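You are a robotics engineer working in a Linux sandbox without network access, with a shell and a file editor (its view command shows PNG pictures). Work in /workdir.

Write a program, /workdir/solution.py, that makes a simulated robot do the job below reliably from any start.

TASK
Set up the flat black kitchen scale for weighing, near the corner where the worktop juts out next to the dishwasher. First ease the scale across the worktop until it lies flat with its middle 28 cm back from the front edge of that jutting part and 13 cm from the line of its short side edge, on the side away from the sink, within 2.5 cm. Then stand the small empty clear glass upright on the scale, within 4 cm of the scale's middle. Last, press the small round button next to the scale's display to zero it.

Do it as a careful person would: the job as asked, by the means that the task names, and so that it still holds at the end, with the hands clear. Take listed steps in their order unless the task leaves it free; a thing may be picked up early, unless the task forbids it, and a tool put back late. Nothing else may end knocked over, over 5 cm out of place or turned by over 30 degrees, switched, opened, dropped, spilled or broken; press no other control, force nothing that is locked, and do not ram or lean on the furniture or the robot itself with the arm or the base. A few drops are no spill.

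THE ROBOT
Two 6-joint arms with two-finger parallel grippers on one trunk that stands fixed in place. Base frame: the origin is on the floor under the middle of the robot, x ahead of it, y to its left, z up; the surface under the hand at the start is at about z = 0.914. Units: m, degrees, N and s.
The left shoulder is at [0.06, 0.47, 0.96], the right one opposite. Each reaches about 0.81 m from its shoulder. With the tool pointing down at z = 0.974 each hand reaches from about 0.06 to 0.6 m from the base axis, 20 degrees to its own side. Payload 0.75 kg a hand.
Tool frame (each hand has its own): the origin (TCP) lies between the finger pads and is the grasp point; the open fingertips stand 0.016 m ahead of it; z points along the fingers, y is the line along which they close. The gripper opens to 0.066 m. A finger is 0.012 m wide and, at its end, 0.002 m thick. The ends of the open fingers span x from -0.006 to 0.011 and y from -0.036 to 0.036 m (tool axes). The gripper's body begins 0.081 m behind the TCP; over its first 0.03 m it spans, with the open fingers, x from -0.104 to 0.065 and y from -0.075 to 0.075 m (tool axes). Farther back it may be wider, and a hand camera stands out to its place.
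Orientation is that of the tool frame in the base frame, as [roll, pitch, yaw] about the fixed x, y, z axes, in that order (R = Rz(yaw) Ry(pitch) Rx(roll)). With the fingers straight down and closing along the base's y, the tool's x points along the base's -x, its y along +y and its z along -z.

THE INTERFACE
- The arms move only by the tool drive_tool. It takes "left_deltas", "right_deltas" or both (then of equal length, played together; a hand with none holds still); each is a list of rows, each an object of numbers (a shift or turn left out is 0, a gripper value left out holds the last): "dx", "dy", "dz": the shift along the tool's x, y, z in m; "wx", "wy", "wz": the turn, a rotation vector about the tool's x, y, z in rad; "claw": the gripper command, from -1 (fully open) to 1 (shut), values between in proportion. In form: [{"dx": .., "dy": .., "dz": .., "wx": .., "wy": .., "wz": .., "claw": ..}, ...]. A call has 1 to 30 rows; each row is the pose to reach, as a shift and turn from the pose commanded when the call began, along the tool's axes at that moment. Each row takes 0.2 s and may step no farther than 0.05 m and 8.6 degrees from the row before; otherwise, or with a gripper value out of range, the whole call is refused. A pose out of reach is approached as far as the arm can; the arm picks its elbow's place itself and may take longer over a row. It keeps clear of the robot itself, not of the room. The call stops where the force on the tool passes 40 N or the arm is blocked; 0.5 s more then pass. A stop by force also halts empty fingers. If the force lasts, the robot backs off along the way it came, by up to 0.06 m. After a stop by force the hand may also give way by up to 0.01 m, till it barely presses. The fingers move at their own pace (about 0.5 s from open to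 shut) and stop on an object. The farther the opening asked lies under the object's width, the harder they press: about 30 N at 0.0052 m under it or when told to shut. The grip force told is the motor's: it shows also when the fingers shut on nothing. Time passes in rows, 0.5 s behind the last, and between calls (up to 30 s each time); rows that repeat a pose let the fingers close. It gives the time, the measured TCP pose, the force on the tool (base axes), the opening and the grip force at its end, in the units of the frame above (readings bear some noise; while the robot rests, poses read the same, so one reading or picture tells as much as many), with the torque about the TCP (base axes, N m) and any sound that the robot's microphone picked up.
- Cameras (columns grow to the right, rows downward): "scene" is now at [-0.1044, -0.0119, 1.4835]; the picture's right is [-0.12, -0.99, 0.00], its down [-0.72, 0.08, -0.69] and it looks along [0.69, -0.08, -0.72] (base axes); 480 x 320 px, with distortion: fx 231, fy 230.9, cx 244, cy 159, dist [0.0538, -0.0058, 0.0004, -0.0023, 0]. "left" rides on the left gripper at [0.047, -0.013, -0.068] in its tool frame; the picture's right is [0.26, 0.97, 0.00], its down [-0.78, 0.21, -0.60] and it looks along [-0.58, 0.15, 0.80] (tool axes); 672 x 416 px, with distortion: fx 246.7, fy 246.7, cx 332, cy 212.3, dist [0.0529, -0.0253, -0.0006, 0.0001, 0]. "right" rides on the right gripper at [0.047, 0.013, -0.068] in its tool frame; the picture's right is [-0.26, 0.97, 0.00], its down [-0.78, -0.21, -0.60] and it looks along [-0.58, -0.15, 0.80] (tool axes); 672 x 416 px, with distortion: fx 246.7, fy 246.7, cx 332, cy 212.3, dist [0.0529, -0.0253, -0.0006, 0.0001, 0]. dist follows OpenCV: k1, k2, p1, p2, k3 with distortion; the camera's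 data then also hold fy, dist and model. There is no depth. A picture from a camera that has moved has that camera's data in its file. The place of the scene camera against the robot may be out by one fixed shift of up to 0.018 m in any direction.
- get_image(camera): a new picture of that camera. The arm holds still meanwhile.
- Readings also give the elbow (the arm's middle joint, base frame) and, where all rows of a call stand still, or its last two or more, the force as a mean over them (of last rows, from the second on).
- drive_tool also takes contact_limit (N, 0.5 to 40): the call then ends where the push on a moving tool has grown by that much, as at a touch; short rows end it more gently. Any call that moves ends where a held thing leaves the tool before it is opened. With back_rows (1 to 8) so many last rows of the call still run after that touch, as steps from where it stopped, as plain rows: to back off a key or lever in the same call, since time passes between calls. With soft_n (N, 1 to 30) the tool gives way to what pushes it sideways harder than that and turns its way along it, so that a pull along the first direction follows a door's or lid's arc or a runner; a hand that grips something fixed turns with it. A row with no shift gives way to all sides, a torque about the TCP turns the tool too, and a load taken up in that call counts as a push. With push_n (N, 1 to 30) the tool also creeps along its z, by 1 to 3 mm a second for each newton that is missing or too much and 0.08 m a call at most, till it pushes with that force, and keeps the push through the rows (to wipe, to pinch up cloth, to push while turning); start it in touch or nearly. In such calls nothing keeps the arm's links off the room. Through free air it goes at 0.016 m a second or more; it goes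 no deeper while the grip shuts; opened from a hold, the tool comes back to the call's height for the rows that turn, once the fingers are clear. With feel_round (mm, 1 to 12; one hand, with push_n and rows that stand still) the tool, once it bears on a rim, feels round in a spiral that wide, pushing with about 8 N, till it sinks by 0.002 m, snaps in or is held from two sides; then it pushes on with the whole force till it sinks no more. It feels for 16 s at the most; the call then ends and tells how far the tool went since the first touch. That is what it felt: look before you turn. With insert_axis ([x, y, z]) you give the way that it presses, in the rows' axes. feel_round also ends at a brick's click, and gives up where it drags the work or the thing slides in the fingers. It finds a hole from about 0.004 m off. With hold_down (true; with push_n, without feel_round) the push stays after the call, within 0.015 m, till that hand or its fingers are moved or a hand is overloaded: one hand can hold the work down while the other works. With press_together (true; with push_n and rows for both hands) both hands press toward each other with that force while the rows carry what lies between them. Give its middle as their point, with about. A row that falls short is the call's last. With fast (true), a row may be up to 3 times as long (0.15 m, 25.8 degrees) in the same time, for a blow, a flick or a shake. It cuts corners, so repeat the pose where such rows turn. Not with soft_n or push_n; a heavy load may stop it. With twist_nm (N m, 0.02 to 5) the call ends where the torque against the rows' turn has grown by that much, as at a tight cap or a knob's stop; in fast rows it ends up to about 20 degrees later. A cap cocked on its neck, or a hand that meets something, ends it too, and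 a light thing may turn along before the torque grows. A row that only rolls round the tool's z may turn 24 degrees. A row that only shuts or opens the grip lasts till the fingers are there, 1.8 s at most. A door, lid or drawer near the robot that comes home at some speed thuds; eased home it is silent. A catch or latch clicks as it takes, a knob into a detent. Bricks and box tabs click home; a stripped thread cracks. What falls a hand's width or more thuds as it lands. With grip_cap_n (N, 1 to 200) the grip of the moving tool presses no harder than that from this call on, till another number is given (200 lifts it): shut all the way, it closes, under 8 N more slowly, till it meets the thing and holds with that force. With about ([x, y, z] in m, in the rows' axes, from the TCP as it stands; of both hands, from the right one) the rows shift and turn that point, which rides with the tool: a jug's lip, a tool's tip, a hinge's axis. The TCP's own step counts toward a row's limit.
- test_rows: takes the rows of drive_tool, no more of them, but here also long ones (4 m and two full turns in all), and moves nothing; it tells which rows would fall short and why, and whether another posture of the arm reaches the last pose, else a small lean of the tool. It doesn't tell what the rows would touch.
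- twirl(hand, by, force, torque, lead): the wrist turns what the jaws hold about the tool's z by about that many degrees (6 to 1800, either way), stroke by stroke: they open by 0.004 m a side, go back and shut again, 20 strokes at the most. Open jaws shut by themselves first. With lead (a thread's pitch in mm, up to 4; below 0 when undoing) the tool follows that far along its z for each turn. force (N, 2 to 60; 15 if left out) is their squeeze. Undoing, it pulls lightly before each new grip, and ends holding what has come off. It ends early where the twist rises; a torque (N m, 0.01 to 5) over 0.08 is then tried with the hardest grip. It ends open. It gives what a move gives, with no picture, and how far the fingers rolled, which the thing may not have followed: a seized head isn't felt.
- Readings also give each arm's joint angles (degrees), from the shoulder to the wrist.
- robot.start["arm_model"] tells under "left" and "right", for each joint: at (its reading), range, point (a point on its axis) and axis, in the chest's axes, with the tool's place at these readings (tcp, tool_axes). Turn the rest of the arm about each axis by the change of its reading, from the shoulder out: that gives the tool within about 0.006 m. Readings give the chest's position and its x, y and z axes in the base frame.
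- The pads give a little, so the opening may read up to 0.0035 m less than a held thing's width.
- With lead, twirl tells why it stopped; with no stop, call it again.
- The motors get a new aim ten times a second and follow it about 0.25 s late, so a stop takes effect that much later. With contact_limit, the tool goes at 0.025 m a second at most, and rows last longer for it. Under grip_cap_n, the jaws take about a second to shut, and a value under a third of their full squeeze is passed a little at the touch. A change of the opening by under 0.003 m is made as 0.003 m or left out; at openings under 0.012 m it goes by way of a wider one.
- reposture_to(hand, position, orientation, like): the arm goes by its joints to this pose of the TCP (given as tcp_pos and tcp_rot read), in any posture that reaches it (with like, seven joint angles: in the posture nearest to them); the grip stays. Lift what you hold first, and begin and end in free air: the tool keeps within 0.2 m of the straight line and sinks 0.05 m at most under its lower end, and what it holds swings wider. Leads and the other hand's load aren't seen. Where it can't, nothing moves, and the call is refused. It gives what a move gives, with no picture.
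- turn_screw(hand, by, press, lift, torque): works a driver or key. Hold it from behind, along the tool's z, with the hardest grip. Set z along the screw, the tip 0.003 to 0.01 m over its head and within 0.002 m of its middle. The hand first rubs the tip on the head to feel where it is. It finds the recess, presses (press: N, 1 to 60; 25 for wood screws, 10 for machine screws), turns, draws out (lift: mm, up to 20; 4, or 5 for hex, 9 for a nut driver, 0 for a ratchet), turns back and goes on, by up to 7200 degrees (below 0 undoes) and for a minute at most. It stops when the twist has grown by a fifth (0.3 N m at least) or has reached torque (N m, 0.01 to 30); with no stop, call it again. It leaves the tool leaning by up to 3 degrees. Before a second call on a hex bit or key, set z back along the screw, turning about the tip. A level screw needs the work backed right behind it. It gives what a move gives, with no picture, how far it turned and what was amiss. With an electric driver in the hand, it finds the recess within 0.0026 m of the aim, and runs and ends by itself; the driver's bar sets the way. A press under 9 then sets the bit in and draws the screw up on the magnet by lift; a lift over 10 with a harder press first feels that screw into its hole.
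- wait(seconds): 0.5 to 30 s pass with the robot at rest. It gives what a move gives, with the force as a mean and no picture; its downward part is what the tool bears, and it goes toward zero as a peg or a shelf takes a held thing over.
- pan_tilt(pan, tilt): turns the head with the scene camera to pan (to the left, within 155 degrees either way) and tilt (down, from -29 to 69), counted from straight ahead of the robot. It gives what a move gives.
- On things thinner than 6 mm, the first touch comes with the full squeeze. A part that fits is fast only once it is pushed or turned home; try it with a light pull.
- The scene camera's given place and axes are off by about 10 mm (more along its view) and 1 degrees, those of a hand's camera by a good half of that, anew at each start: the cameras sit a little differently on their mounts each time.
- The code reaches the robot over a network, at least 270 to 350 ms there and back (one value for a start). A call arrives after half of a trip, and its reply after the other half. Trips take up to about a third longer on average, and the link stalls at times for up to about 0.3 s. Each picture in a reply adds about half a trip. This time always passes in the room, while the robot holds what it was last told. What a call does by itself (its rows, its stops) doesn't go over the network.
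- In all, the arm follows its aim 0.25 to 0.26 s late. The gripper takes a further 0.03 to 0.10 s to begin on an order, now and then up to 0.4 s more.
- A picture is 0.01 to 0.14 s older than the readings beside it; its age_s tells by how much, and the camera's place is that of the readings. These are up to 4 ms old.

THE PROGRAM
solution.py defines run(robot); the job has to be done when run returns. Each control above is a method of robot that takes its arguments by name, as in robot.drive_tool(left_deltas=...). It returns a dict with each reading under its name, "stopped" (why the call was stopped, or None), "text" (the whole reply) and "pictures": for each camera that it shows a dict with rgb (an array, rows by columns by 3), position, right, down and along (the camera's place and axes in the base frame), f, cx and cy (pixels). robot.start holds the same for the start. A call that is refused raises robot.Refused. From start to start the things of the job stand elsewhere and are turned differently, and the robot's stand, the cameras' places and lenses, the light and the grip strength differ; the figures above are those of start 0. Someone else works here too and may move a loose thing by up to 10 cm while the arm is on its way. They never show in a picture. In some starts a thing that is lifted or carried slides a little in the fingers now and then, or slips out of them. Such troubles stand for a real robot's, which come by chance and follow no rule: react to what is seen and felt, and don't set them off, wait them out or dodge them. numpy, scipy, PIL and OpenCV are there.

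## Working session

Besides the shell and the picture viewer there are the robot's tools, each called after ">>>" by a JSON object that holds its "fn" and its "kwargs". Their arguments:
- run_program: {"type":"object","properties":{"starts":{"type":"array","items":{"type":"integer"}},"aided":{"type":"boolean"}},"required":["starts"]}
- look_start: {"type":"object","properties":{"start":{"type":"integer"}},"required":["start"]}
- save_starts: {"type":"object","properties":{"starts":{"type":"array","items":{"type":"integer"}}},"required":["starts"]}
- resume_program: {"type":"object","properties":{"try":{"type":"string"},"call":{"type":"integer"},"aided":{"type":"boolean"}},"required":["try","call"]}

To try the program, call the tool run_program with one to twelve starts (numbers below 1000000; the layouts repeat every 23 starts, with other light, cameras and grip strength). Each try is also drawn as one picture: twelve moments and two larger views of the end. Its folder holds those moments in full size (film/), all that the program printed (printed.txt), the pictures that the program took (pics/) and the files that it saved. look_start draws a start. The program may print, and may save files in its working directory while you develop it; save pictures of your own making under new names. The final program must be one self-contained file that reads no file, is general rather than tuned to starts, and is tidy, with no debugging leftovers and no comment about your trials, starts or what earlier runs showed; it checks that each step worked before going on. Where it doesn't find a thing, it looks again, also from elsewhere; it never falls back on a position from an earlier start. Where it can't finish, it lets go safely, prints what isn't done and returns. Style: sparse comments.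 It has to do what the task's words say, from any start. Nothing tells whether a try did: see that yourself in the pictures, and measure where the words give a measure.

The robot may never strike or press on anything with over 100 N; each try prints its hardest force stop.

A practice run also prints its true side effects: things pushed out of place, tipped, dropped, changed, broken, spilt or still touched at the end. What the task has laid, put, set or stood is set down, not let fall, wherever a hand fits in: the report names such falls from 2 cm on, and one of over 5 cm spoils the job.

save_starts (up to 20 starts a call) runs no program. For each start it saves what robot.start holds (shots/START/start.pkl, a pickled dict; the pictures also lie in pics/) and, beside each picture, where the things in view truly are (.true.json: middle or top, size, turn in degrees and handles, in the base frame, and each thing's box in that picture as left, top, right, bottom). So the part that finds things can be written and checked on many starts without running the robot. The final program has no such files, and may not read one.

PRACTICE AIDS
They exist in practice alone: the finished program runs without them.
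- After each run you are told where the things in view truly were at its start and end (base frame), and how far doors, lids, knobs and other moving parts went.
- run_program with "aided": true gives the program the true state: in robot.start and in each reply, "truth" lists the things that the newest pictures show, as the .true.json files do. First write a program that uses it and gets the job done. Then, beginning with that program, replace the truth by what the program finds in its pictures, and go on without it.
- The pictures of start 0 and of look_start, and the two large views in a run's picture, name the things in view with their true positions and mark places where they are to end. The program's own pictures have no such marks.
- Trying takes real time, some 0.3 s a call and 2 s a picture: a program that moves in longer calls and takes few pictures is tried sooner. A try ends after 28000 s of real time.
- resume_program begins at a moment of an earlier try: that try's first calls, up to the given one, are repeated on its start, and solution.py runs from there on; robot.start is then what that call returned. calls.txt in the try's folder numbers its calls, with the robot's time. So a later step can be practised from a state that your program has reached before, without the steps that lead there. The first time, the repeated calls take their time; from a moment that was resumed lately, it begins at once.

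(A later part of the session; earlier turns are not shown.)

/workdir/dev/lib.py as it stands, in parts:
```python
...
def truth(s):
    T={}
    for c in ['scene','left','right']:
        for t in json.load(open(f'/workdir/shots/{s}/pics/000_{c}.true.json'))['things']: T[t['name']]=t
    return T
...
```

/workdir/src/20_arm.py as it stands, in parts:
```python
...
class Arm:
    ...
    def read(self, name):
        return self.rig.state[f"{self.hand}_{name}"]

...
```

```bash
cd /workdir; cat src/10_head.py src/20_arm.py
```

```text
"""Slide the kitchen scale to its place, stand the glass on it and zero it."""
import copy

import cv2
import numpy as np
from scipy import ndimage
from scipy.optimize import least_squares
from scipy.spatial.transform import Rotation

WORKTOP, SLAB = 0.914, 0.038
GOAL_BACK, GOAL_SIDE = 0.28, 0.13

# Scale axes: x from the display to the far end, y to the left.
SCALE_HALF = np.array([0.11, 0.085])
SCALE_TOP = WORKTOP + 0.018
DISPLAY, DISPLAY_HALF = np.array([-0.086, 0.0]), np.array([0.0124, 0.0306])
BUTTON = np.array([-0.086, -0.055])

GLASS_HEIGHT, GLASS_FOOT, GLASS_RIM = 0.075, 0.0245, 0.030

SHOULDER = {"left": np.array([0.06, 0.47, 0.96]), "right": np.array([0.06, -0.47, 0.96])}
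UPPER_ARM, FOREARM, HAND_LENGTH, ELBOW_BEND = 0.3059, 0.3, 0.1997, 11.31
FINGERTIP = 0.016
UP = np.array([0.0, 0.0, 1.0])


class Trouble(Exception):
    """A step that cannot be finished."""


def norm(v):
    return float(np.linalg.norm(v))


def heading(degrees):
    return np.array([np.cos(np.radians(degrees)), np.sin(np.radians(degrees))])


def bearing(v):
    return float(np.degrees(np.arctan2(v[1], v[0])))


def turn(points, degrees):
    c, s = heading(degrees)
    return np.asarray(points) @ np.array([[c, s], [-s, c]])


def at_height(xy, z):
    xy = np.asarray(xy, float)
    return np.concatenate([xy, np.broadcast_to(z, xy.shape[:-1])[..., None]], -1)


# ---------------------------------------------------------------- arms

def tool_axes(azimuth, tilt=0.0):
    """Fingers tilted from straight down toward the azimuth, their closing line level."""
    return Rotation.from_euler("ZY", [azimuth, -tilt], degrees=True).as_matrix() @ np.diag([-1.0, 1.0, -1.0])


def wrap(degrees):
    return (np.asarray(degrees) + 180.0) % 360.0 - 180.0


def forward(q):
    """Tool pose from the shoulder, for joint angles counted about right-handed axes."""
    upper = Rotation.from_euler("ZY", [q[0], q[1] + ELBOW_BEND], degrees=True)
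    fore = Rotation.from_euler("ZY", [q[0], q[1] + q[2]], degrees=True)
    tool = fore * Rotation.from_euler("ZYZ", q[3:], degrees=True)
    return upper.apply(UPPER_ARM * UP) + fore.apply(FOREARM * UP) + tool.apply(HAND_LENGTH * UP), tool.as_matrix()


def inverse(position, axes, near):
    wrist = position - HAND_LENGTH * axes[:, 2]
    span = min(norm(wrist), UPPER_ARM + FOREARM - 3e-4)
    lean = np.arctan2(norm(wrist[:2]), wrist[2])
    upper = np.degrees(lean - np.arccos((UPPER_ARM**2 + span**2 - FOREARM**2) / (2 * UPPER_ARM * span)))
    fore = np.degrees(lean + np.arccos((FOREARM**2 + span**2 - UPPER_ARM**2) / (2 * FOREARM * span)))
    m = Rotation.from_euler("ZY", [bearing(wrist), fore], degrees=True).as_matrix().T @ axes
    roll, pitch, spin = bearing(m[:2, 2]), np.degrees(np.arccos(np.clip(m[2, 2], -1, 1))), bearing([-m[2, 0], m[2, 1]])
    if abs(wrap(roll - near[3])) > 90:
        roll, pitch, spin = wrap(roll + 180), -pitch, wrap(spin + 180)
    return np.array([bearing(wrist), upper - ELBOW_BEND, fore - upper + ELBOW_BEND, roll, pitch, spin])


class Arm:
    """Moves one arm along straight lines, leading each joint by its sag and friction."""

    SAG = np.array([0.0, 1.35, 0.3, 0.0, 0.15, 0.0])
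    FRICTION = np.array([0.15, 0.9, 0.45, 0.15, 0.45, 0.15])
    MAX_SPAN = 0.603

    def __init__(self, rig, hand):
        self.rig, self.hand, self.shoulder = rig, hand, SHOULDER[hand]
        self.side = 1.0 if hand == "left" else -1.0
        self.signs = np.array([-self.side, 1, 1, -self.side, 1, -self.side])
        self.aim = self.goal = (self.position, self.axes)
        self.way, self.trim = np.zeros(6), np.zeros(6)

    def read(self, name):
        return self.rig.state[f"{self.hand}_{name}"]

    @property
    def position(self):
        return np.array(self.read("tcp_pos"), float)

    @property
    def axes(self):
        return Rotation.from_euler("xyz", self.read("tcp_rot"), degrees=True).as_matrix()

    @property
    def joints(self):
        return np.delete(np.array(self.read("joint angles"), float), 2) * self.signs

    def solve(self, position, axes, near=None):
        return inverse(position - self.shoulder, axes, self.joints if near is None else near)

    def azimuth(self, point):
        return bearing(point[:2] - self.shoulder[:2])

    def reaches(self, position, axes, span=MAX_SPAN):
        return norm(position - HAND_LENGTH * axes[:, 2] - self.shoulder) <= span

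    def within_reach(self, position, axes, span=MAX_SPAN):
        """The position, drawn level toward the shoulder as far as the arm's length asks."""
        wrist = position - HAND_LENGTH * axes[:, 2] - self.shoulder
        excess = norm(wrist[:2]) - np.sqrt(span**2 - wrist[2] ** 2)
        return position - at_height(max(excess, 0.0) * heading(bearing(wrist)), 0.0)

    def jump(self, position, axes):
        """Goes by the joints, which also makes the commanded pose known exactly."""
        q = self.solve(position, axes, np.zeros(6))
        self.way = np.sign(q - self.joints)
        self.rig.call("reposture_to", hand=self.hand, position=position.tolist(),
                      orientation=Rotation.from_matrix(axes).as_euler("xyz", degrees=True).tolist(),
                      like=np.insert(q * self.signs, 2, 0.0).tolist())
        self.aim = self.goal = (position, axes)
        self.trim = np.zeros(6)
        if self.rig.state["stopped"]:
            self.aim = self.goal = (self.position, self.axes)

    def line(self, position, axes, step):
        start, start_axes = self.position, self.axes
        twist = Rotation.from_matrix(start_axes.T @ axes).as_rotvec()
        count = int(max(1, np.ceil(norm(position - start) / step), np.ceil(np.degrees(norm(twist)) / 5)))
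        return [(start + (position - start) * k, start_axes @ Rotation.from_rotvec(twist * k).as_matrix())
                for k in np.arange(1, count + 1) / count]

    def plan(self, path):
        """Commanded poses, each with the way that the joints last moved."""
        q = self.solve(self.position, self.axes)
        way, last, aims = self.way, self.solve(*self.aim), []
        for position, axes in path:
            wanted = self.solve(position, axes, q)
            way = np.clip(way + (wanted - q) / 0.08, -1, 1)
            q = wanted
            led = q - self.SAG + self.FRICTION * way + self.trim
            led[2] = max(led[2], ELBOW_BEND + 3.5)
            parts = 1 + int(max(np.abs(led - last) / [4, 4, 7, 7, 6, 7]))
            while True:
                poses = [forward(last + (led - last) * k / parts) for k in range(parts + 1)]
                if all(norm(a[0] - b[0]) < 0.045 and np.trace(a[1].T @ b[1]) > 1 + 2 * np.cos(np.radians(8))
                       for a, b in zip(poses, poses[1:])):
                    break
                parts += 1
            aims += [(p + self.shoulder, r, way) for p, r in poses[1:]]
            last = led
        return aims

    def follow(self, path, **options):
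        """Returns False when the arm was stopped on the way."""
        aims = self.plan(path)
        self.goal = path[-1]
        for first in range(0, len(aims), 30):
            part, (start, axes) = aims[first:first + 30], self.aim
            rows = [dict(zip(("dx", "dy", "dz", "wx", "wy", "wz"),
                             map(float, (*axes.T @ (p - start), *Rotation.from_matrix(axes.T @ r).as_rotvec()))))
                    for p, r, _ in part]
            reply = self.rig.call("drive_tool", **{f"{self.hand}_deltas": rows}, **options)
            self.aim, self.way = part[-1][:2], part[-1][2]
            if reply["stopped"] or "commanded pose" in reply["text"] or norm(self.position - self.aim[0]) > 0.06:
                self.aim = self.goal = (self.position, self.axes)
                self.way, self.trim = np.zeros(6), np.zeros(6)
                return False
        return True

    def learn(self):
        """Takes the present lag of the joints, in free air, into the next commands."""
        lead = self.solve(*self.aim) - self.solve(self.position, self.axes)
        self.trim = np.clip(lead + self.SAG - self.FRICTION * self.way, -1.5, 1.5)

    def move(self, position, axes=None, step=0.025, within=None, **options):
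        position = np.asarray(position, float)
        axes = self.goal[1] if axes is None else axes
        if not self.follow(self.line(position, axes, step), **options):
            return False
        for _ in range(4 if within else 0):
            self.learn()
            if norm(self.position - position) < within:
                break
            if not self.follow(self.line(position, axes, step)):
                return False
        return True

    def grip(self, claw, rows=3, **options):
        self.rig.call("drive_tool", **{f"{self.hand}_deltas": [{"claw": float(claw)}] * rows}, **options)
        return self.read("gripper_width")

    def park(self):
        spot = at_height(self.shoulder[:2] + 0.24 * heading(-7 * self.side), 1.17)
        self.jump(spot, tool_axes(self.azimuth(spot)))


class Rig:
    def __init__(self, robot):
        self.robot, self.state = robot, dict(robot.start)
        self.left, self.right = Arm(self, "left"), Arm(self, "right")

    def call(self, name, **arguments):
        reply = getattr(self.robot, name)(**arguments)
        self.state.update(reply)
        return reply

    def picture(self, camera):
        return self.call("get_image", camera=camera)["pictures"][camera]
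```

```bash
cd /workdir; cat src/30_view.py src/40_scale.py
```

```text
# ---------------------------------------------------------------- cameras

class View:
    """A picture and the place of its camera."""

    def __init__(self, picture):
        self.rgb = np.asarray(picture["rgb"], np.float32)
        self.position = np.array(picture["position"], float)
        self.axes = Rotation.from_matrix(np.array([picture[k] for k in ("right", "down", "along")], float).T).as_matrix()
        self.focal = np.array([picture["f"], picture.get("fy", picture["f"])], float)
        self.centre = np.array([picture["cx"], picture["cy"]], float)
        self.dist = np.array(picture.get("dist", np.zeros(5)), float)
        self.hidden = np.zeros(self.rgb.shape[:2], np.float32)

    def moved(self, shift, twist=(0, 0, 0)):
        view = copy.copy(self)
        view.position = self.position + shift
        view.axes = Rotation.from_rotvec(twist).as_matrix() @ self.axes
        return view

    def distort(self, x, y):
        k1, k2, p1, p2, k3 = self.dist
        r2 = np.minimum(x * x + y * y, 3.0)
        gain = 1 + r2 * (k1 + r2 * (k2 + r2 * k3))
        return np.stack([x * gain + 2 * p1 * x * y + p2 * (r2 + 2 * x * x),
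                         y * gain + 2 * p2 * x * y + p1 * (r2 + 2 * y * y)], -1)

    def project(self, points):
        local = (points - self.position) @ self.axes
        depth = np.maximum(local[..., 2], 1e-4)
        x, y = (np.clip(local[..., k] / depth, -4, 4) for k in (0, 1))
        return self.distort(x, y) * self.focal + self.centre

    def onto(self, pixels, z):
        """Where the pixels' rays meet the level z."""
        seen = (np.asarray(pixels, float) - self.centre) / self.focal
        flat = seen
        for _ in range(6):
            flat = flat + seen - self.distort(flat[..., 0], flat[..., 1])
        rays = at_height(flat, 1.0) @ self.axes.T
        return self.position[:2] + rays[..., :2] * ((z - self.position[2]) / rays[..., 2])[..., None]

    def sample(self, image, points):
        """The image at these points in space; nan where they are out of sight."""
        pixels = self.project(points)
        where = [pixels[..., 1], pixels[..., 0]]
        values = ndimage.map_coordinates(image, where, order=1, cval=np.nan)
        return np.where(ndimage.map_coordinates(self.hidden, where, order=0, cval=1) > 0, np.nan, values)

    def light(self, blur=0.6):
        return cv2.GaussianBlur(self.rgb.mean(2), (0, 0), blur)


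def grid(*axes):
    return np.stack(np.meshgrid(*axes, indexing="ij"), -1)


def span(half, step):
    count = int(round(half / step))
    return np.arange(-count, count + 1) * step


def climb(score, start, halves, steps, rounds=2):
    """Best point of a grid, then of ever finer grids round it."""
    best, halves, steps = np.array(start, float), np.array(halves, float), np.array(steps, float)
    for _ in range(rounds + 1):
        points = best + grid(*map(span, halves, steps)).reshape(-1, len(best))
        scores = np.concatenate([score(points[k:k + 4000]) for k in range(0, len(points), 4000)])
        best, top = points[np.argmax(scores)], float(scores.max())
        halves, steps = np.minimum(halves, 1.2 * steps), 0.4 * steps
    return best, top


def finger_outline():
    """Points on the open fingers' outline and its outward normals, in tool axes."""
    points, normals = [], []
    for side in (-1, 1):
        upper, lower = np.array([-0.001, side * 0.033, FINGERTIP]), np.array([0.011, side * 0.033, FINGERTIP])
        corners = np.array([upper + [-0.008, side * 0.0018, -0.028], upper, lower, lower + [0.002, side * 0.0145, -0.018]])
        for a, b, count in zip(corners, corners[1:], (12, 6, 12)):
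            normal = np.cross(b - a, a - [0.047, 0.0, -0.068])
            normal *= np.sign(normal @ ((a + b) / 2 - corners.mean(0))) / norm(normal)
            points.append(a + (b - a) * (np.arange(count)[:, None] + 0.5) / count)
            normals.append(np.tile(normal, (count, 1)))
    return np.vstack(points), np.vstack(normals)


class HandCamera:
    """A hand's camera, placed on its mount by where it sees the open fingers."""

    def __init__(self, arm):
        self.arm, self.shift, self.fit = arm, np.zeros(3), 0.0

    def calibrate(self, view):
        points, normals = finger_outline()
        light = np.log(view.light(1.0) + 15)
        position, axes = self.arm.position, self.arm.axes

        def contrast(shifts, gap):
            outside, inside = (view.sample(light, position + (points + k * normals - shifts[:, None]) @ axes.T)
                               for k in (gap, -gap))
            return np.nan_to_num(np.clip(outside - inside, -0.3, 0.9)).mean(1)

        shift, _ = climb(lambda s: contrast(s, 0.002), np.zeros(3), [0.018] * 3, [0.002] * 3, 0)
        shift, fit = climb(lambda s: contrast(s, 0.0007), shift, [0.0028] * 3, [0.0007] * 3, 1)
        if fit > self.fit:
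            self.shift, self.fit = shift, fit

    def look(self):
        arm = self.arm
        view = View(arm.rig.picture(arm.hand))
        half = arm.read("gripper_width") / 2
        if half > 0.0322 and self.fit < 0.75:
            self.calibrate(view)
        view = view.moved(arm.axes @ self.shift)
        for side in (-1, 1):
            hull = np.array([[x, side * (half + y), z] for z, xs, ys in (
                (FINGERTIP + 0.001, (-0.003, 0.013), (-0.002, 0.004)),
                (-0.012, (-0.012, 0.017), (-0.002, 0.027)),
                (-0.045, (-0.03, 0.02), (-0.002, 0.045))) for x in xs for y in ys])
            pixels = view.project(arm.position + hull @ arm.axes.T)
            cv2.fillConvexPoly(view.hidden, cv2.convexHull(np.int32(pixels)), 1.0)
        return view


# ---------------------------------------------------------------- seeing the scale and the worktop

class Frame:
    """A place and a turn on the worktop."""

    def __init__(self, xy, yaw):
        self.xy, self.yaw = np.array(xy, float), float(yaw)

    def out(self, local):
        return self.xy + turn(local, self.yaw)

    def local(self, xy):
        return turn(np.asarray(xy) - self.xy, -self.yaw)


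class Edge:
    """A straight level edge, given by its frame's axis across it; `rise` says which side is bright."""

    def __init__(self, axis, offset, stretch, z, rise, pieces=6):
        self.axis, self.offset, self.stretch, self.z, self.rise, self.pieces = axis, offset, stretch, z, rise, pieces

    def spots(self, along, across):
        pair = np.broadcast_arrays(self.offset + across, along)
        return np.stack(pair[::-1] if self.axis else pair, -1)

    def trace(self, view, light, frame, window):
        """Pixels of the sharpest step near the edge, one for each piece that shows one."""
        across = span(window + 0.002, 0.0005)
        along = np.linspace(*self.stretch, self.pieces * 8).reshape(self.pieces, 8)
        values = view.sample(light, at_height(frame.out(self.spots(along[..., None], across)), self.z)).mean(1)
        steps = self.rise * (values[:, 4:] - values[:, :-4])
        found = []
        for piece, step, row in zip(along.mean(1), steps, values):
            if np.isnan(step).any():
                continue
            peak = int(np.argmax(step))
            bright, dark = (row[peak + 2:], row[:peak + 3])[::self.rise]
            if 0 < peak < len(step) - 1 and bright.max() > 1.3 * dark.min() + 4:
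                near = slice(max(peak - 5, 0), peak + 6)
                weight = np.maximum(step[near] - 0.6 * step[peak], 0) + 1e-9
                found.append(self.spots(piece, np.average(across[2:-2][near], weights=weight)))
        return view.project(at_height(frame.out(np.reshape(found, (-1, 2))), self.z))

    def misfit(self, view, frame, pixels):
        """In pixels; bright things spill a little over dark ones."""
        spots = frame.local(view.onto(pixels, self.z))
        nudged = at_height(frame.out(spots + 0.001 * np.eye(2)[self.axis]), self.z)
        return (spots[:, self.axis] - self.offset) * np.linalg.norm(view.project(nudged) - pixels, axis=1) / 0.001 + 0.3 * self.rise


def scale_edges(view, scale):
    eye, edges = scale.local(view.position[:2]), []
    for axis in (0, 1):
        for side in (-1, 1):
            wall_in_view = side * eye[axis] > SCALE_HALF[axis]
            stretch = np.array([-1, 1]) * (SCALE_HALF[1 - axis] - 0.02)
            edges.append(Edge(axis, side * SCALE_HALF[axis], stretch, WORKTOP + 0.002 if wall_in_view else SCALE_TOP, side, 8))
            stretch = DISPLAY[1 - axis] + np.array([-1, 1]) * (DISPLAY_HALF[1 - axis] - 0.004)
            edges.append(Edge(axis, DISPLAY[axis] + side * DISPLAY_HALF[axis], stretch, SCALE_TOP, -side, 2 if axis else 4))
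    return edges


def spot_scale(view, around, reach, yaws):
    """The best match for a black slab with a lit display."""
    step, pad = 0.004, 0.016
    light = view.light()
    spots = grid(span(SCALE_HALF[0] + pad, step), span(SCALE_HALF[1] + pad, step))
    lit = (np.abs(spots - DISPLAY) < DISPLAY_HALF).all(-1)
    bezel = (np.abs(spots - DISPLAY) < DISPLAY_HALF + 0.011).all(-1) & ~(np.abs(spots - DISPLAY) < DISPLAY_HALF + 0.004).all(-1)
    slab = cv2.GaussianBlur(np.float32(lit | (np.abs(spots) > SCALE_HALF).any(-1)), (0, 0), 1.0)
    display = np.float32(lit / lit.sum() - bezel / bezel.sum())
    field = grid(span(reach + SCALE_HALF[0] + pad, step), span(reach + SCALE_HALF[1] + pad, step))
    level = np.nanpercentile(view.sample(light, at_height(around + field, SCALE_TOP)), 80)
    best = (0.0, None)
    for yaw in yaws:
        frame = Frame(around, yaw)
        flat = view.sample(light, at_height(frame.out(field), SCALE_TOP)) / level
        flat = np.float32(np.nan_to_num((np.clip(flat, 0.3, 0.8) - 0.3) / 0.5, nan=0.4))
        match = cv2.matchTemplate(flat, slab, cv2.TM_CCOEFF_NORMED)
        match += 0.6 * ndimage.maximum_filter(cv2.matchTemplate(flat, display, cv2.TM_CCORR), 3)
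        row, column = np.unravel_index(np.argmax(match), match.shape)
        if match[row, column] > best[0]:
            best = (float(match[row, column]), Frame(frame.out(field[row, column] - spots[0, 0]), yaw))
    return best[1] if best[0] > 0.6 else None


def fit_edges(view, frames, edges_of, doubt, windows):
    """Fits the frames, and the camera's height and lean, to the edges in the picture.

    Gives the corrected view, the frames and, for each frame, the share of its edges' pieces that fit.
    """
    light = view.light()
    x = np.concatenate([np.zeros(3)] + [[*f.xy, f.yaw] for f in frames])
    first = x.copy()
    slack = np.concatenate([doubt] + [[0.03, 0.03, 10.0]] * len(frames))

    def unpack(x):
        return (view.moved(x[0] * UP, np.radians([x[1], x[2], 0.0])),
                [Frame(part[:2], part[2]) for part in x[3:].reshape(-1, 3)])

    def misfits(x):
        seen, placed = unpack(x)
        return [edge.misfit(seen, placed[k], pixels) for k, edge, pixels in traced]

    def residuals(x):
        scaled = np.concatenate(misfits(x)) / 0.5
        return np.concatenate([np.sign(scaled) * np.sqrt(np.log1p(scaled**2)), (x - first) / slack])

    for window in windows:
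        seen, placed = unpack(x)
        traced = [(k, edge, edge.trace(seen, light, frame, window))
                  for k, frame in enumerate(placed) for edge in edges_of[k](seen, frame)]
        x = least_squares(residuals, x, x_scale=slack, max_nfev=30).x
    shares = [sum(np.sum(np.abs(m) < 1.5) for (j, _, _), m in zip(traced, misfits(x)) if j == k)
              / sum(edge.pieces for j, edge, _ in traced if j == k) for k in range(len(frames))]
    return (*unpack(x), shares)


def spot_front_edge(view, light, scale):
    """The top of the jutting part's front edge, as a frame on it, from the stretch beyond the scale."""
    across, along = np.arange(-0.46, -0.02, 0.002), np.arange(-0.42, -0.14, 0.004)
    best = (0.0, None)
    for yaw in span(16, 1):
        frame = Frame(scale.xy, yaw)
        values = np.ma.masked_invalid(view.sample(light, at_height(frame.out(grid(across, along)), WORKTOP))).mean(1).filled(np.nan)
        top, face, behind, below = (np.interp(across + d, across, values) for d in (0.004, -0.004, 0.03, -0.04))
        score = np.nan_to_num(top - face) * (top > 0.7 * behind) * (behind > 0.7 * top) * (below < 0.6 * top)
        if score.max() > best[0]:
            best = (score.max(), Frame(frame.out([across[np.argmax(score)], 0.0]), yaw))
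    return best[1]


def spot_side_edge(view, light, front, scale):
    """The jutting part's corner, and whether the scale leaves the side edge in view."""
    across = np.arange(-0.1, 0.4, 0.002)
    spots = front.out(grid(np.arange(0.02, 0.105, 0.004), across))
    values = view.sample(light, at_height(spots, WORKTOP))
    covered = np.zeros(values.shape, bool)
    for z in (WORKTOP, SCALE_TOP):
        local = scale.local(view.onto(view.project(at_height(spots, WORKTOP)), z))
        covered |= (np.abs(local) < SCALE_HALF + 0.004).all(-1)
    level = np.nanmedian(view.sample(light, at_height(front.out(grid(np.arange(0.02, 0.1, 0.004), np.arange(-0.3, -0.14, 0.004))), WORKTOP)))
    steps = ndimage.uniform_filter1d(np.nan_to_num(values), 4, axis=1)
    inner, outer = np.roll(steps, 3, axis=1), np.roll(steps, -3, axis=1)
    beyond = np.roll(ndimage.uniform_filter1d(np.nan_to_num(values), 20, axis=1), -13, axis=1)
    free = ndimage.maximum_filter1d(covered, 11, axis=1) == 0
    votes = (np.clip((inner - outer) / level, 0, 1) * (free & (inner > 0.5 * level) & (beyond < 0.5 * inner)))[:, 10:-25].sum(0)
    if votes.max() > 2.5:
        return Frame(front.out([0.0, across[10 + np.argmax(votes)]]), front.yaw), True
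    return Frame(front.out([0.0, front.local(scale.xy)[1] + SCALE_HALF[1] + 0.005]), front.yaw), False


def survey(view):
    """From the scene camera: the corrected view, the scale, the corner and whether its side edge was seen."""
    scale = spot_scale(view, np.array([0.45, -0.1]), 0.3, np.arange(-180, 180, 6))
    if scale is None:
        return None
    light = view.light()
    front = spot_front_edge(view, light, scale)
    if front is None:
        return None
    corner, side_seen = spot_side_edge(view, light, front, scale)

    def worktop_edges(seen, frame):
        clear = min(frame.local(scale.xy)[1] - 0.13, -0.03) if frame.local(scale.xy)[0] < 0.17 else -0.03
        edges = [Edge(0, 0.0, (-0.5, clear), WORKTOP, 1, 14), Edge(0, 0.0, (-0.5, clear), WORKTOP - SLAB, 1, 14)]
        if side_seen:
            edges.append(Edge(1, 0.0, (0.02, 0.105), WORKTOP, -1, 6))
        return edges

    view, (scale, corner), shares = fit_edges(view, [scale, corner], [scale_edges, worktop_edges],
                                              [0.015, 1.2, 1.2], (0.008, 0.006, 0.005))
    return (view, scale, corner, side_seen) if shares[0] > 0.45 and shares[1] > 0.5 else None


class CloseUp:
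    """The scale as a hand's camera shows it, in the terms of that arm's readings.

    `lean` turns the tool's read axes into its true ones, and `lift` is how far it truly stands above its reading.
    """

    def __init__(self, camera, expected, reach=0.14):
        view, arm = camera.look(), camera.arm
        self.found = False
        rough = spot_scale(view, expected.xy, reach, expected.yaw + span(21, 3))
        if rough is None:
            return
        self.view, (self.seen,), (share,) = fit_edges(view, [rough], [scale_edges], [0.007, 4.0, 4.0],
                                                      (0.014, 0.008, 0.004, 0.003))
        self.found = share > 0.3
        lean = self.view.axes @ view.axes.T
        self.tcp = self.view.position + lean @ (arm.position - view.position)
        slew = float(np.clip(wrap(expected.yaw - self.seen.yaw), -7, 7))
        self.lean = Rotation.from_euler("z", slew, degrees=True).as_matrix() @ lean
        self.lift = float(self.tcp[2] - arm.position[2])
        self.scale = Frame(arm.position[:2] + turn(self.seen.xy - self.tcp[:2], slew), self.seen.yaw + slew)


def count_glyphs(view, scale):
    """The signs on the display: two for "0 g", more for a load."""
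    spots = DISPLAY + grid(span(DISPLAY_HALF[0] - 0.002, 0.0004), span(DISPLAY_HALF[1] - 0.002, 0.0004))
    light = view.sample(view.light(0.4), at_height(scale.out(spots), SCALE_TOP))
    if np.isnan(light).any():
        return None
    ink = light < 0.7 * np.percentile(light, 80)
    columns = np.flatnonzero(ink.sum(0) > 6)
    return 0.0004 * np.ptp(columns) if len(columns) else None
```

```bash
cd /workdir; cat src/50_glass.py src/60_job.py; cat dev/hooks.py dev/build.sh dev/lib.py dev/show.py
```

```text
# ---------------------------------------------------------------- seeing the glass

GRASP_HEIGHT = 0.047


def glass_radius(height):
    return GLASS_FOOT + (GLASS_RIM - GLASS_FOOT) * height / GLASS_HEIGHT


class GlassMatcher:
    """Scores places for the glass by the green tint that ends at its outline.

    A place is the point of the glass's axis at grasp height and, if given, its lean sideways and away.
    """

    def __init__(self, view, blur):
        self.view = view
        red, green, blue = np.moveaxis(np.log(cv2.GaussianBlur(view.rgb, (0, 0), blur) + 14), -1, 0)
        self.tint, self.blue, self.light = 1.7 * green - red - 0.7 * blue, blue - green, green

    def frames(self, places):
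        middle = places[:, None, :3]
        up = np.broadcast_to(UP, middle.shape)
        side = np.cross(up, middle - self.view.position)
        side /= np.linalg.norm(side, axis=-1, keepdims=True)
        if places.shape[1] > 3:
            up = up + places[:, 3, None, None] * side + places[:, 4, None, None] * np.cross(side, up)
            side = np.cross(up, middle - self.view.position)
            side /= np.linalg.norm(side, axis=-1, keepdims=True)
        return middle, side, np.cross(side, up), up

    def outline(self, places):
        """Points of the outline, its outward normals and each point's weight."""
        middle, side, away, up = self.frames(places)
        heights = np.tile(np.linspace(0.012, 0.07, 10), 2)[:, None]
        sides = np.repeat([-1.0, 1.0], 10)[:, None]
        distance = np.linalg.norm((middle - self.view.position)[..., :2], axis=-1, keepdims=True)
        radii = glass_radius(heights) / np.sqrt(1 - np.minimum(glass_radius(heights) / distance, 0.6) ** 2)
        points = [middle + up * (heights - GRASP_HEIGHT) + side * sides * radii]
        normals, weights = [side * sides], [np.ones(20)]
        for height, face, weight in ((0.008, -1, 1.0), (GLASS_HEIGHT, -1, 0.4), (GLASS_HEIGHT, 1, 0.6)):
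            across, deep = heading(90 + np.linspace(-55, 55, 7))[..., None]
            arc = middle + up * (height - GRASP_HEIGHT) + glass_radius(height) * (side * across + away * deep * face)
            normal = np.cross(side * deep - away * across * face, arc - self.view.position)
            normal *= np.sign(normal[..., 2:] * (height - GRASP_HEIGHT)) / np.linalg.norm(normal, axis=-1, keepdims=True)
            points.append(arc)
            normals.append(normal)
            weights.append(np.full(7, weight))
        return np.concatenate(points, 1), np.concatenate(normals, 1), np.concatenate(weights)

    def edges(self, places, gap):
        points, normals, weights = self.outline(places)
        step = self.view.sample(self.tint, points - gap * normals) - self.view.sample(self.tint, points + gap * normals)
        return np.nan_to_num(np.maximum(np.tanh(step / 0.1), -0.3), nan=0.2) @ weights / weights.sum()

    def body(self, places, ground):
        """From 0 to 1: how much of the lower half is tinted worktop, and neither dark nor blue."""
        middle, side, _, up = self.frames(places)
        across, heights = grid(np.array([-0.014, 0.0, 0.014]), np.array([0.012, 0.024, 0.036])).reshape(-1, 2).T[..., None]
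        points = middle + side * across + up * (heights - GRASP_HEIGHT)
        tint, blue, light = (self.view.sample(image, points) - level
                             for image, level in zip((self.tint, self.blue, self.light), ground))
        return (np.nan_to_num(np.clip(tint / 0.06, 0, 1)) * (blue < 0.14) * (light > -0.65)).mean(1)

    def search(self, around, reach, level=WORKTOP):
        """The best place on the worktop within reach of a spot, and its score."""
        patch = at_height(around + grid(span(0.12, 0.008), span(0.12, 0.008)), WORKTOP)
        light = self.view.sample(self.light, patch)
        if np.isnan(light).mean() > 0.9:
            return None, 0.0
        patch = patch[light > np.nanpercentile(light, 75) - 0.5]
        ground = [np.nanmedian(self.view.sample(image, patch)) for image in (self.tint, self.blue, self.light)]
        return climb(lambda places: self.edges(places, 0.005) * self.body(places, ground) ** 2,
                     at_height(around, level + GRASP_HEIGHT), [reach, reach, 0.01], [0.005, 0.005, 0.01], 1)

    def refine(self, place, lean, doubt):
        """The place and lean near a known one; doubt is the reach sideways, away and up."""
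        _, side, away, _ = (v[0, 0] for v in self.frames(place[None]))
        basis = np.array([side, away, UP])

        def score(offsets, gap):
            places = np.concatenate([place + offsets[:, :3] @ basis, offsets[:, 3:]], 1)
            stray = np.concatenate([offsets[:, :3] / doubt, (offsets[:, 3:] - lean) / 0.08], 1)
            return self.edges(places, gap) - 0.02 * (stray**2).sum(1)

        offset, _ = climb(lambda o: score(o, 0.004), [0, 0, 0, *lean], [*doubt, 0, 0], [0.002, 0.005, 0.003, 1, 1], 0)
        offset, fit = climb(lambda o: score(o, 0.0025), offset, [0.003, 0.008, 0.004, 0.07, 0.05],
                            [0.0015, 0.004, 0.002, 0.035, 0.05], 2)
        return place + offset[:3] @ basis, offset[3:], fit


# ---------------------------------------------------------------- the job

GLASS_TILT, GLASS_SKEW = 68.0, 18.0


def tip_drop(tilt):
    """How far the fingertips hang below the TCP."""
    return FINGERTIP * np.cos(np.radians(tilt)) + 0.011 * np.sin(np.radians(tilt))


def tip_lead(tilt):
    return FINGERTIP * np.sin(np.radians(tilt)) + 0.001


class Job:
    def __init__(self, robot):
        self.rig = Rig(robot)
        self.left, self.right = self.rig.left, self.rig.right
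        self.cameras = {arm: HandCamera(arm) for arm in (self.left, self.right)}
        self.scene = self.scale = self.corner = self.side_seen = None

    def withdraw(self, arm):
        """Straight up, in toward the shoulder and round to the side."""
        if arm.position[2] < 1.04:
            arm.move(arm.within_reach(at_height(arm.position[:2], 1.06), arm.axes), arm.axes)
        azimuth = arm.azimuth(arm.position)
        if norm(arm.position[:2] - arm.shoulder[:2]) > 0.4:
            arm.move(at_height(arm.shoulder[:2] + 0.36 * heading(azimuth), 1.14), tool_axes(azimuth + 10 * arm.side), step=0.035)
        arm.park()

    def overview(self):
        for pan, tilt in ((-2, 47), (-12, 52), (8, 42), (-2, 47)):
            if norm(np.subtract(self.rig.state["head pan, tilt"], (pan, tilt))) > 1.5:
                self.rig.call("pan_tilt", pan=pan, tilt=tilt)
            result = survey(View(self.rig.picture("scene")))
            if result:
                self.scene, self.scale, self.corner, self.side_seen = result
                return
        raise Trouble("the scale or the worktop's corner was not found")

    def scale_error(self):
        """What the scale has yet to move, back from the front edge and toward the side edge."""
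        return np.array([GOAL_BACK, -GOAL_SIDE]) - self.corner.local(self.scale.xy)

    def slide_scale(self):
        for attempt in range(9):
            self.overview()
            error = self.scale_error()
            debug("scale error", error, self.scale.yaw, self.side_seen)
            if self.side_seen and norm(error) < (0.009 if attempt < 5 else 0.018):
                return
            if abs(error[1]) > 0.006:
                self.push(self.corner.yaw + 90 * np.sign(error[1]), abs(error[1]))
            elif error[0] > 0:
                self.push(self.corner.yaw, error[0])
            else:
                self.draw_back(-error[0])
        raise Trouble("the scale is not at its place")

    def push_line(self, scale, azimuth, distance):
        """Where the fingertips begin and end, to shift the scale's middle by the distance."""
        askew = wrap(azimuth - scale.yaw)
        half = SCALE_HALF[int(round(askew / 90)) % 2]
        askew = np.radians(abs((askew + 45) % 90 - 45))
        way = heading(azimuth)
        return scale.xy - way * (half / np.cos(askew) + 0.036 * np.tan(askew) + 0.02), scale.xy + way * (distance - half)

    def push(self, azimuth, distance):
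        """Pushes a side of the scale with both fingertips, which also keeps it square."""
        arm = self.left if heading(azimuth - self.corner.yaw)[1] < -0.5 else self.right
        way = heading(azimuth)

        def tcp(tips, height, tilt):
            return at_height(tips - way * tip_lead(tilt), WORKTOP + height + tip_drop(tilt))

        def least_tilt(poses):
            return next((tilt for tilt in range(12, 58, 3) if all(
                arm.reaches(tcp(tips, height, tilt), tool_axes(azimuth, tilt), 0.592) for tips, height in poses)), 57)

        begin, end = self.push_line(self.scale, azimuth, distance)
        tilt = least_tilt([(begin, 0.07), (end, 0.007)])
        axes = tool_axes(azimuth, tilt)
        arm.move(arm.within_reach(tcp(begin, 0.15, tilt), axes), axes, step=0.035)
        arm.move(arm.within_reach(tcp(begin, 0.07, tilt), axes))
        near = CloseUp(self.cameras[arm], self.scale)
        if near.found:
            debug("close", near.scale.xy, near.lift, Rotation.from_matrix(near.lean).as_rotvec(degrees=True), tilt, self.cameras[arm].shift, self.cameras[arm].fit)
        if near.found and norm(near.scale.xy - self.scale.xy) < 0.045:
            begin, end = self.push_line(near.scale, azimuth, distance)
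            axes = near.lean.T @ axes
            height = 0.007 - np.clip(near.lift, -0.008, 0.008)
            arm.move(tcp(begin, height + 0.025, tilt), axes, within=0.003)
            arm.move(tcp(begin, height, tilt), step=0.008, within=0.002)
            debug_arm(arm, "begin")
            if arm.position[2] < tcp(begin, height, tilt)[2] + 0.006:
                count = int(np.ceil(norm(end - begin) / 0.03))
                for k in range(1, count + 1):
                    spot = tcp(begin + (end - begin) * k / count, height, tilt)
                    arrived = arm.move(arm.within_reach(spot, axes), step=0.008)
                    debug_arm(arm, "push")
                    if not arrived or norm(arm.position - spot) > 0.015:
                        break
                    arm.learn()
            arm.move(arm.position + at_height(-0.015 * way, 0.012))
        self.withdraw(arm)

    def draw_back(self, distance):
        raise Trouble("no way back")

    def look_at_scale(self, arm):
        azimuth = arm.azimuth(self.scale.xy)
        axes = tool_axes(azimuth if arm is self.left else azimuth / 2, 5)
        spot = at_height(self.scale.xy - 0.09 * heading(azimuth), 1.085)
        arm.move(arm.within_reach(spot, axes, 0.59), axes, step=0.035)
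        return CloseUp(self.cameras[arm], self.scale)

    def find_glass(self, hint):
        arm = self.left
        spots = [hint] + [self.corner.out(spot) for spot in ((0.34, 0.16), (0.45, 0.15), (0.24, 0.12), (0.36, 0.04))]
        for spot in spots:
            azimuth = arm.azimuth(spot)
            axes = tool_axes(azimuth + GLASS_SKEW, 12)
            position = arm.within_reach(at_height(spot - 0.15 * heading(azimuth + GLASS_SKEW), 1.08), axes, 0.59)
            arm.move(position, axes, step=0.035)
            place, score = GlassMatcher(self.cameras[arm].look(), 1.2).search(spot, 0.14)
            debug("glass", place, score)
            if score > 0.3:
                return place
        raise Trouble("the glass was not found")

    def grasp_glass(self, place):
        """Closes in on the glass, looking again at each step; gives the tool's azimuth once it is held."""
        arm = self.left
        azimuth = arm.azimuth(place) + GLASS_SKEW
        axes, way, level = tool_axes(azimuth, GLASS_TILT), heading(azimuth), place[2]
        level = WORKTOP + GRASP_HEIGHT
        place, lean = at_height(place[:2], level), np.zeros(2)
        arm.move(at_height(place[:2] - 0.13 * way, level + 0.085), axes)
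        for back, above, doubt in ((0.11, 0.035, (0.03, 0.04, 0.018)), (0.07, 0.008, (0.014, 0.02, 0.012)),
                                   (0.045, 0.002, (0.01, 0.015, 0.009)), (0.025, 0.0, (0.008, 0.01, 0.006))):
            arm.move(at_height(place[:2] - back * way, level + above), step=0.012, within=0.0015)
            place, lean, fit = GlassMatcher(self.cameras[arm].look(), 1.5).refine(place, lean, np.array(doubt))
            debug("servo", back, place, lean, fit)
            if fit < 0.25:
                arm.move(arm.position - at_height(0.06 * way, -0.01))
                return None
        arm.move(at_height(place[:2], level), step=0.008, within=0.002)
        debug_arm(arm, "grasp")
        debug_look(arm.rig, "left")
        width = arm.grip(1, 5)
        debug_look(arm.rig, "left")
        debug_arm(arm, "shut")
        if 0.042 < width < 0.062:
            return azimuth
        arm.grip(-1)
        arm.move(arm.position - at_height(0.07 * way, -0.01))
        return None

    def holding(self):
        return self.left.read("gripper_width") > 0.04

    def carry_glass(self, azimuth, scale):
        arm = self.left
        start = arm.position
        last_azimuth = arm.azimuth(scale.xy) + 4
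        on_scale = start[2] + SCALE_TOP - WORKTOP
        end = arm.within_reach(at_height(scale.xy, on_scale + 0.012), tool_axes(last_azimuth, GLASS_TILT))
        arm.move(start + 0.016 * UP, step=0.006, within=0.003)
        debug_look(arm.rig, "left")
        count = int(np.ceil(norm(end - start) / 0.05))
        for k in np.arange(1, count + 1) / count:
            if not self.holding():
                return False
            xy = start[:2] + (end[:2] - start[:2]) * k
            gap = norm(np.maximum(np.abs(scale.local(xy)) - SCALE_HALF, 0))
            height = end[2] if gap < 0.105 else start[2] + 0.016
            arm.move(at_height(xy, height), tool_axes(azimuth + (last_azimuth - azimuth) * k, GLASS_TILT), step=0.012)
            arm.learn()
            debug_arm(arm, "carry")
        debug_look(arm.rig, "left")
        debug_look(arm.rig, "scene")
        for z in np.arange(on_scale + 0.008, on_scale - 0.022, -0.003):
            arm.move(at_height(end[:2], z))
            debug_arm(arm, "lower")
            debug_look(arm.rig, "scene")
            if arm.position[2] - z > 0.006 or not self.holding():
                break
        arm.grip(-1)
        debug_look(arm.rig, "left")
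        way = heading(last_azimuth)
        arm.move(at_height(arm.position[:2] - 0.03 * way, arm.position[2] + 0.004), step=0.006)
        arm.move(at_height(arm.position[:2] - 0.05 * way, arm.position[2] + 0.03), step=0.015)
        return True

    def place_glass(self):
        hint, score = GlassMatcher(self.scene, 0.7).search(self.corner.out([0.36, 0.15]), 0.17)
        debug("hint", hint, score)
        near = self.look_at_scale(self.left)
        debug("left sees", near.found and (near.scale.xy, near.lift))
        target = near.scale if near.found else self.scale
        place = self.find_glass(hint[:2])
        azimuth = self.grasp_glass(place)
        if azimuth is None:
            raise Trouble("no grasp")
        self.carry_glass(azimuth, target)
        self.withdraw(self.left)

    def zero(self):
        arm = self.right
        self.overview()
        near = self.look_at_scale(arm)
        debug("glyphs", count_glyphs(near.view, near.seen), near.scale.xy, near.lift)
        scale = near.scale
        axes = tool_axes(scale.yaw + 15, 8)
        arm.grip(1)
        tip = np.array([0.005, 0.0, FINGERTIP])
        for above in (0.05, 0.02):
            arm.move(at_height(scale.out(BUTTON), SCALE_TOP + above - near.lift) - near.lean @ axes @ tip, axes, within=0.0015)
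            near = CloseUp(self.cameras[arm], Frame(scale.xy, self.scale.yaw), 0.04)
            debug("button", near.found and (near.scale.xy, near.lift, Rotation.from_matrix(near.lean).as_rotvec(degrees=True)))
            scale = near.scale
        over = at_height(scale.out(BUTTON), SCALE_TOP - near.lift) - near.lean @ axes @ tip
        for above in np.arange(0.009, -0.012, -0.003):
            arm.move(over + above * UP, within=0.0015 if above > 0.008 else None)
            debug_arm(arm, "press")
            if arm.position[2] - arm.goal[0][2] > 0.005:
                break
        debug_look(arm.rig, "right")
        arm.move(over + 0.04 * UP)
        arm.grip(-1)
        near = self.look_at_scale(arm)
        debug("glyphs", count_glyphs(near.view, near.seen))
        self.withdraw(arm)


def run(robot):
    job = Job(robot)
    try:
        job.left.park()
        job.right.park()
        job.cameras[job.right].look()
        job.slide_scale()
        job.place_glass()
        job.zero()
    except Trouble as trouble:
        print("Not done:", trouble)
import pickle as _pk
_LOG=[]; _TRUTH={}; _TAG=['']
_call=Rig.call
def _logged(self,name,**a):
    r=_call(self,name,**a)
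    for t in r.get('truth') or []: _TRUTH[t['name']]=t
    if name=='get_image':
        c=a['camera']
        _LOG.append(dict(tag=_TAG[0],cam=c,pic=r['pictures'][c],truth=dict(_TRUTH),read={k:v for k,v in self.state.items() if k not in('pictures','truth','arm_model')}))
        _pk.dump(_LOG,open('log.pkl','wb'))
    else:
        x=[l for l in r['text'].split('\n') if not l.startswith(('left_','right_','chest','head','clock','left joints','right joints','stops so far'))]
        if x: debug('   !',r.get('clock'),name,' | '.join(x)[:260])
    return r
Rig.call=_logged
def brief(a,tag=''):
    print(f"{tag:7s} t{a.rig.state['clock']:6.1f}",a.position,'e',np.round((a.position-a.goal[0])*1000).astype(int),'q',a.joints.round().astype(int),'F',np.round(a.read('contact_force')).astype(int),'w',a.read('gripper_width'))
def snap(rig,cam,tag):
    _TAG[0]=tag; return rig.picture(cam)
np.set_printoptions(precision=4,suppress=True,linewidth=170)
_F=open('dbg.txt','w')
def debug(*a):
    print(f'[{len(_LOG)-1}]',*[round(x,3) if isinstance(x,float) else x for x in a],file=_F,flush=True)
def debug_arm(a,tag):
    debug(f"{tag:6s} t{a.rig.state['clock']:6.1f}",a.position,'e',np.round((a.position-a.goal[0])*1000).astype(int),'q',a.joints.round().astype(int),'F',np.round(a.read('contact_force')).astype(int),'w',a.read('gripper_width'))
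def debug_look(rig,cam): rig.picture(cam)
cd /workdir; cat src/*.py dev/hooks.py "$@" > solution.py
import pickle,sys,json,glob,time
exec(''.join(open(f).read() for f in sorted(glob.glob('/workdir/src/*.py'))))
np.set_printoptions(precision=4,suppress=True,linewidth=170)
def truth(s):
    T={}
    for c in ['scene','left','right']:
        for t in json.load(open(f'/workdir/shots/{s}/pics/000_{c}.true.json'))['things']: T[t['name']]=t
    return T
class FakeRig:
    def __init__(s,e): s.state=e['read']; s.e=e
    def picture(s,c): return s.e['pic']
def handview(e,cam=None):
    a=Arm(FakeRig(e),e['cam']); c=HandCamera(a)
    if cam: c.shift,c.fit=cam.shift,cam.fit
    return c.look(),c,a
def flat(view,frame,hx,hy,step,z):
    uv=view.project(at_height(frame.out(grid(-span(hx,step),-span(hy,step))),z)).astype(np.float32)
    im=view.rgb.copy(); im[...,0]+=view.hidden*50
    return cv2.remap(np.clip(im,0,255).astype(np.uint8),uv[...,0],uv[...,1],cv2.INTER_CUBIC)
import sys,pickle,cv2,numpy as np
L=pickle.load(open(sys.argv[1]+'/log.pkl','rb'))
idx=[int(a) for a in sys.argv[2:]] or range(len(L))
ims=[]
for i in idx:
    e=L[i]; im=e['pic']['rgb']
    if e['cam']!='scene': im=im[::-1,::-1]
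    im=cv2.resize(np.ascontiguousarray(im),(672,416) if e['cam']!='scene' else (624,416),interpolation=cv2.INTER_CUBIC)
    im=cv2.copyMakeBorder(im,0,0,0,672-im.shape[1],cv2.BORDER_CONSTANT)
    cv2.putText(im,f"{i} {e['cam']} {e['tag']}",(3,15),0,0.5,(255,0,0),1); ims.append(im)
if len(ims)%2: ims.append(ims[0]*0)
cv2.imwrite('/workdir/pics/v.png',np.vstack([np.hstack(ims[i:i+2]) for i in range(0,len(ims),2)])[:,:,::-1])
```

```bash
cd /workdir; python3 dev/show.py runs/009_start0 0 1 2 3; head -30 runs/009_start0/calls.txt | cut -c1-200; cat runs/009_start0/printed.txt | head
```

```text
1 2.0 s reposture_to
2 3.9 s reposture_to
3 4.2 s get_image
4 6.0 s pan_tilt
5 6.4 s get_image
6 13.1 s drive_tool
7 15.0 s drive_tool
8 15.3 s get_image
9 18.2 s drive_tool
10 21.7 s drive_tool
11 23.6 s reposture_to
12 23.9 s get_image
13 31.0 s drive_tool
14 32.8 s drive_tool
15 33.3 s get_image
16 35.7 s drive_tool
17 39.2 s drive_tool
18 41.1 s reposture_to
19 41.5 s get_image
20 48.2 s drive_tool
21 50.1 s drive_tool
22 50.5 s get_image
23 53.2 s drive_tool
24 56.7 s drive_tool
25 58.5 s reposture_to
26 58.8 s get_image
27 65.5 s drive_tool
28 67.4 s drive_tool
29 67.8 s get_image
30 70.6 s drive_tool
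Not done: the scale is not at its place
```

View /workdir/pics/v.png

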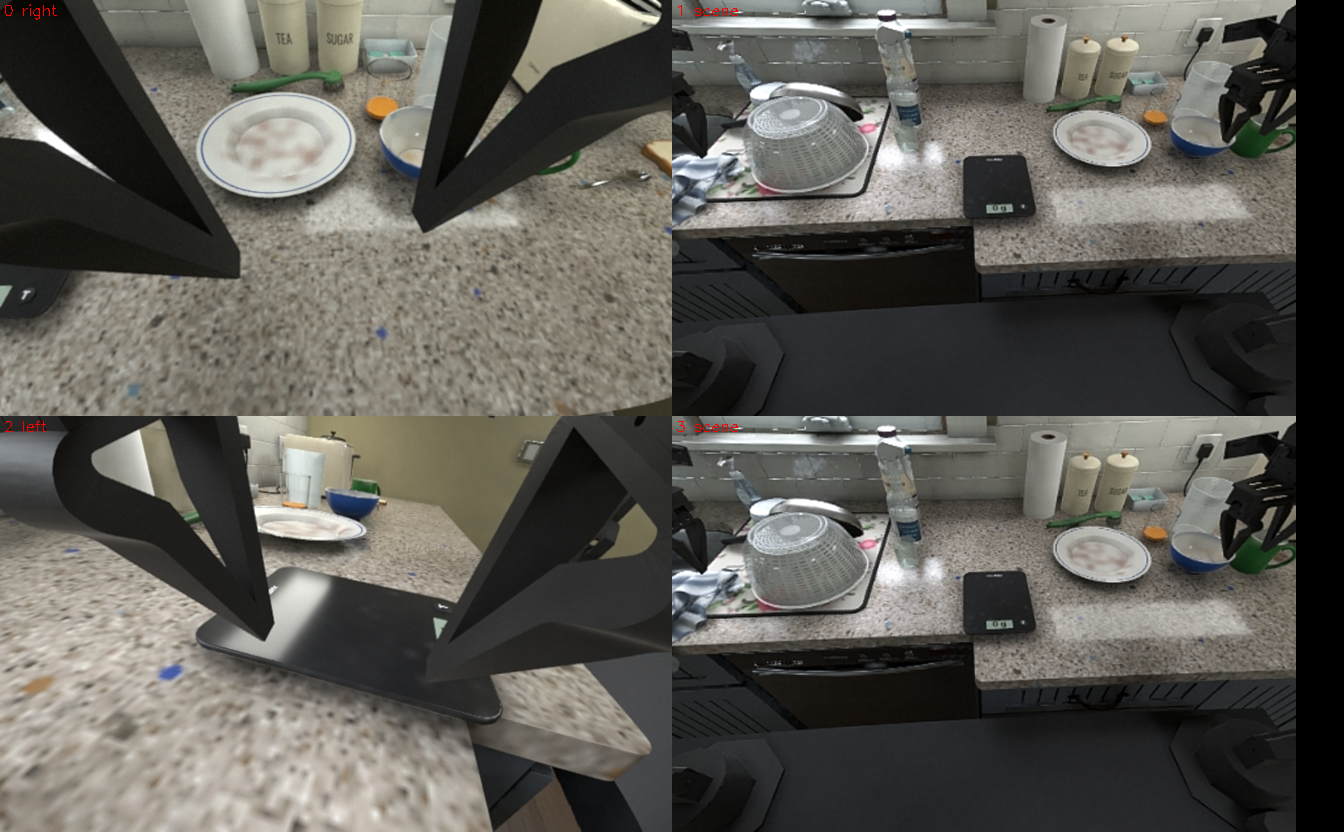

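```bash
cd /workdir
cat > dev/t6.py <<'E'
exec(open('/workdir/dev/lib.py').read())
T=truth(0); print(list(T)); 
for s in range(23):
    T=truth(s)
    def P(n):
        for k in T:
            if n in k: 
                t=T[k]; return np.array(t.get('middle',t.get('top')))[:2]
    b=P('bench'); sc=P('scale'); g=P('glass'); goal=b+[-.155,-.075]
    print(s,'goal',goal,'err',goal-sc,'glass-scale',None if g is None else g-sc,'glass-bench',None if g is None else g-b)
E
python3 dev/t6.py
```

```text
['kitchen scale', 'near end of the bench', 'juice glass', 'kitchen scale tare button', 'dishwasher start button', 'dishwasher quick button', 'dishwasher power button', 'used dinner plate', 'cutlery drawer', 'spray trigger']Traceback (most recent call last):
  File "/workdir/dev/t6.py", line 9, in <module>
    b=P('bench'); sc=P('scale'); g=P('glass'); goal=b+[-.155,-.075]
                     ~^^^^^^^^^
  File "/workdir/dev/t6.py", line 8, in P
    t=T[k]; return np.array(t.get('middle',t.get('top')))[:2]
                   ~~~~~~~~~~~~~~~~~~~~~~~~~~~~~~~~~~~~~~^^^^
IndexError: too many indices for array: array is 0-dimensional, but 1 were indexed
```

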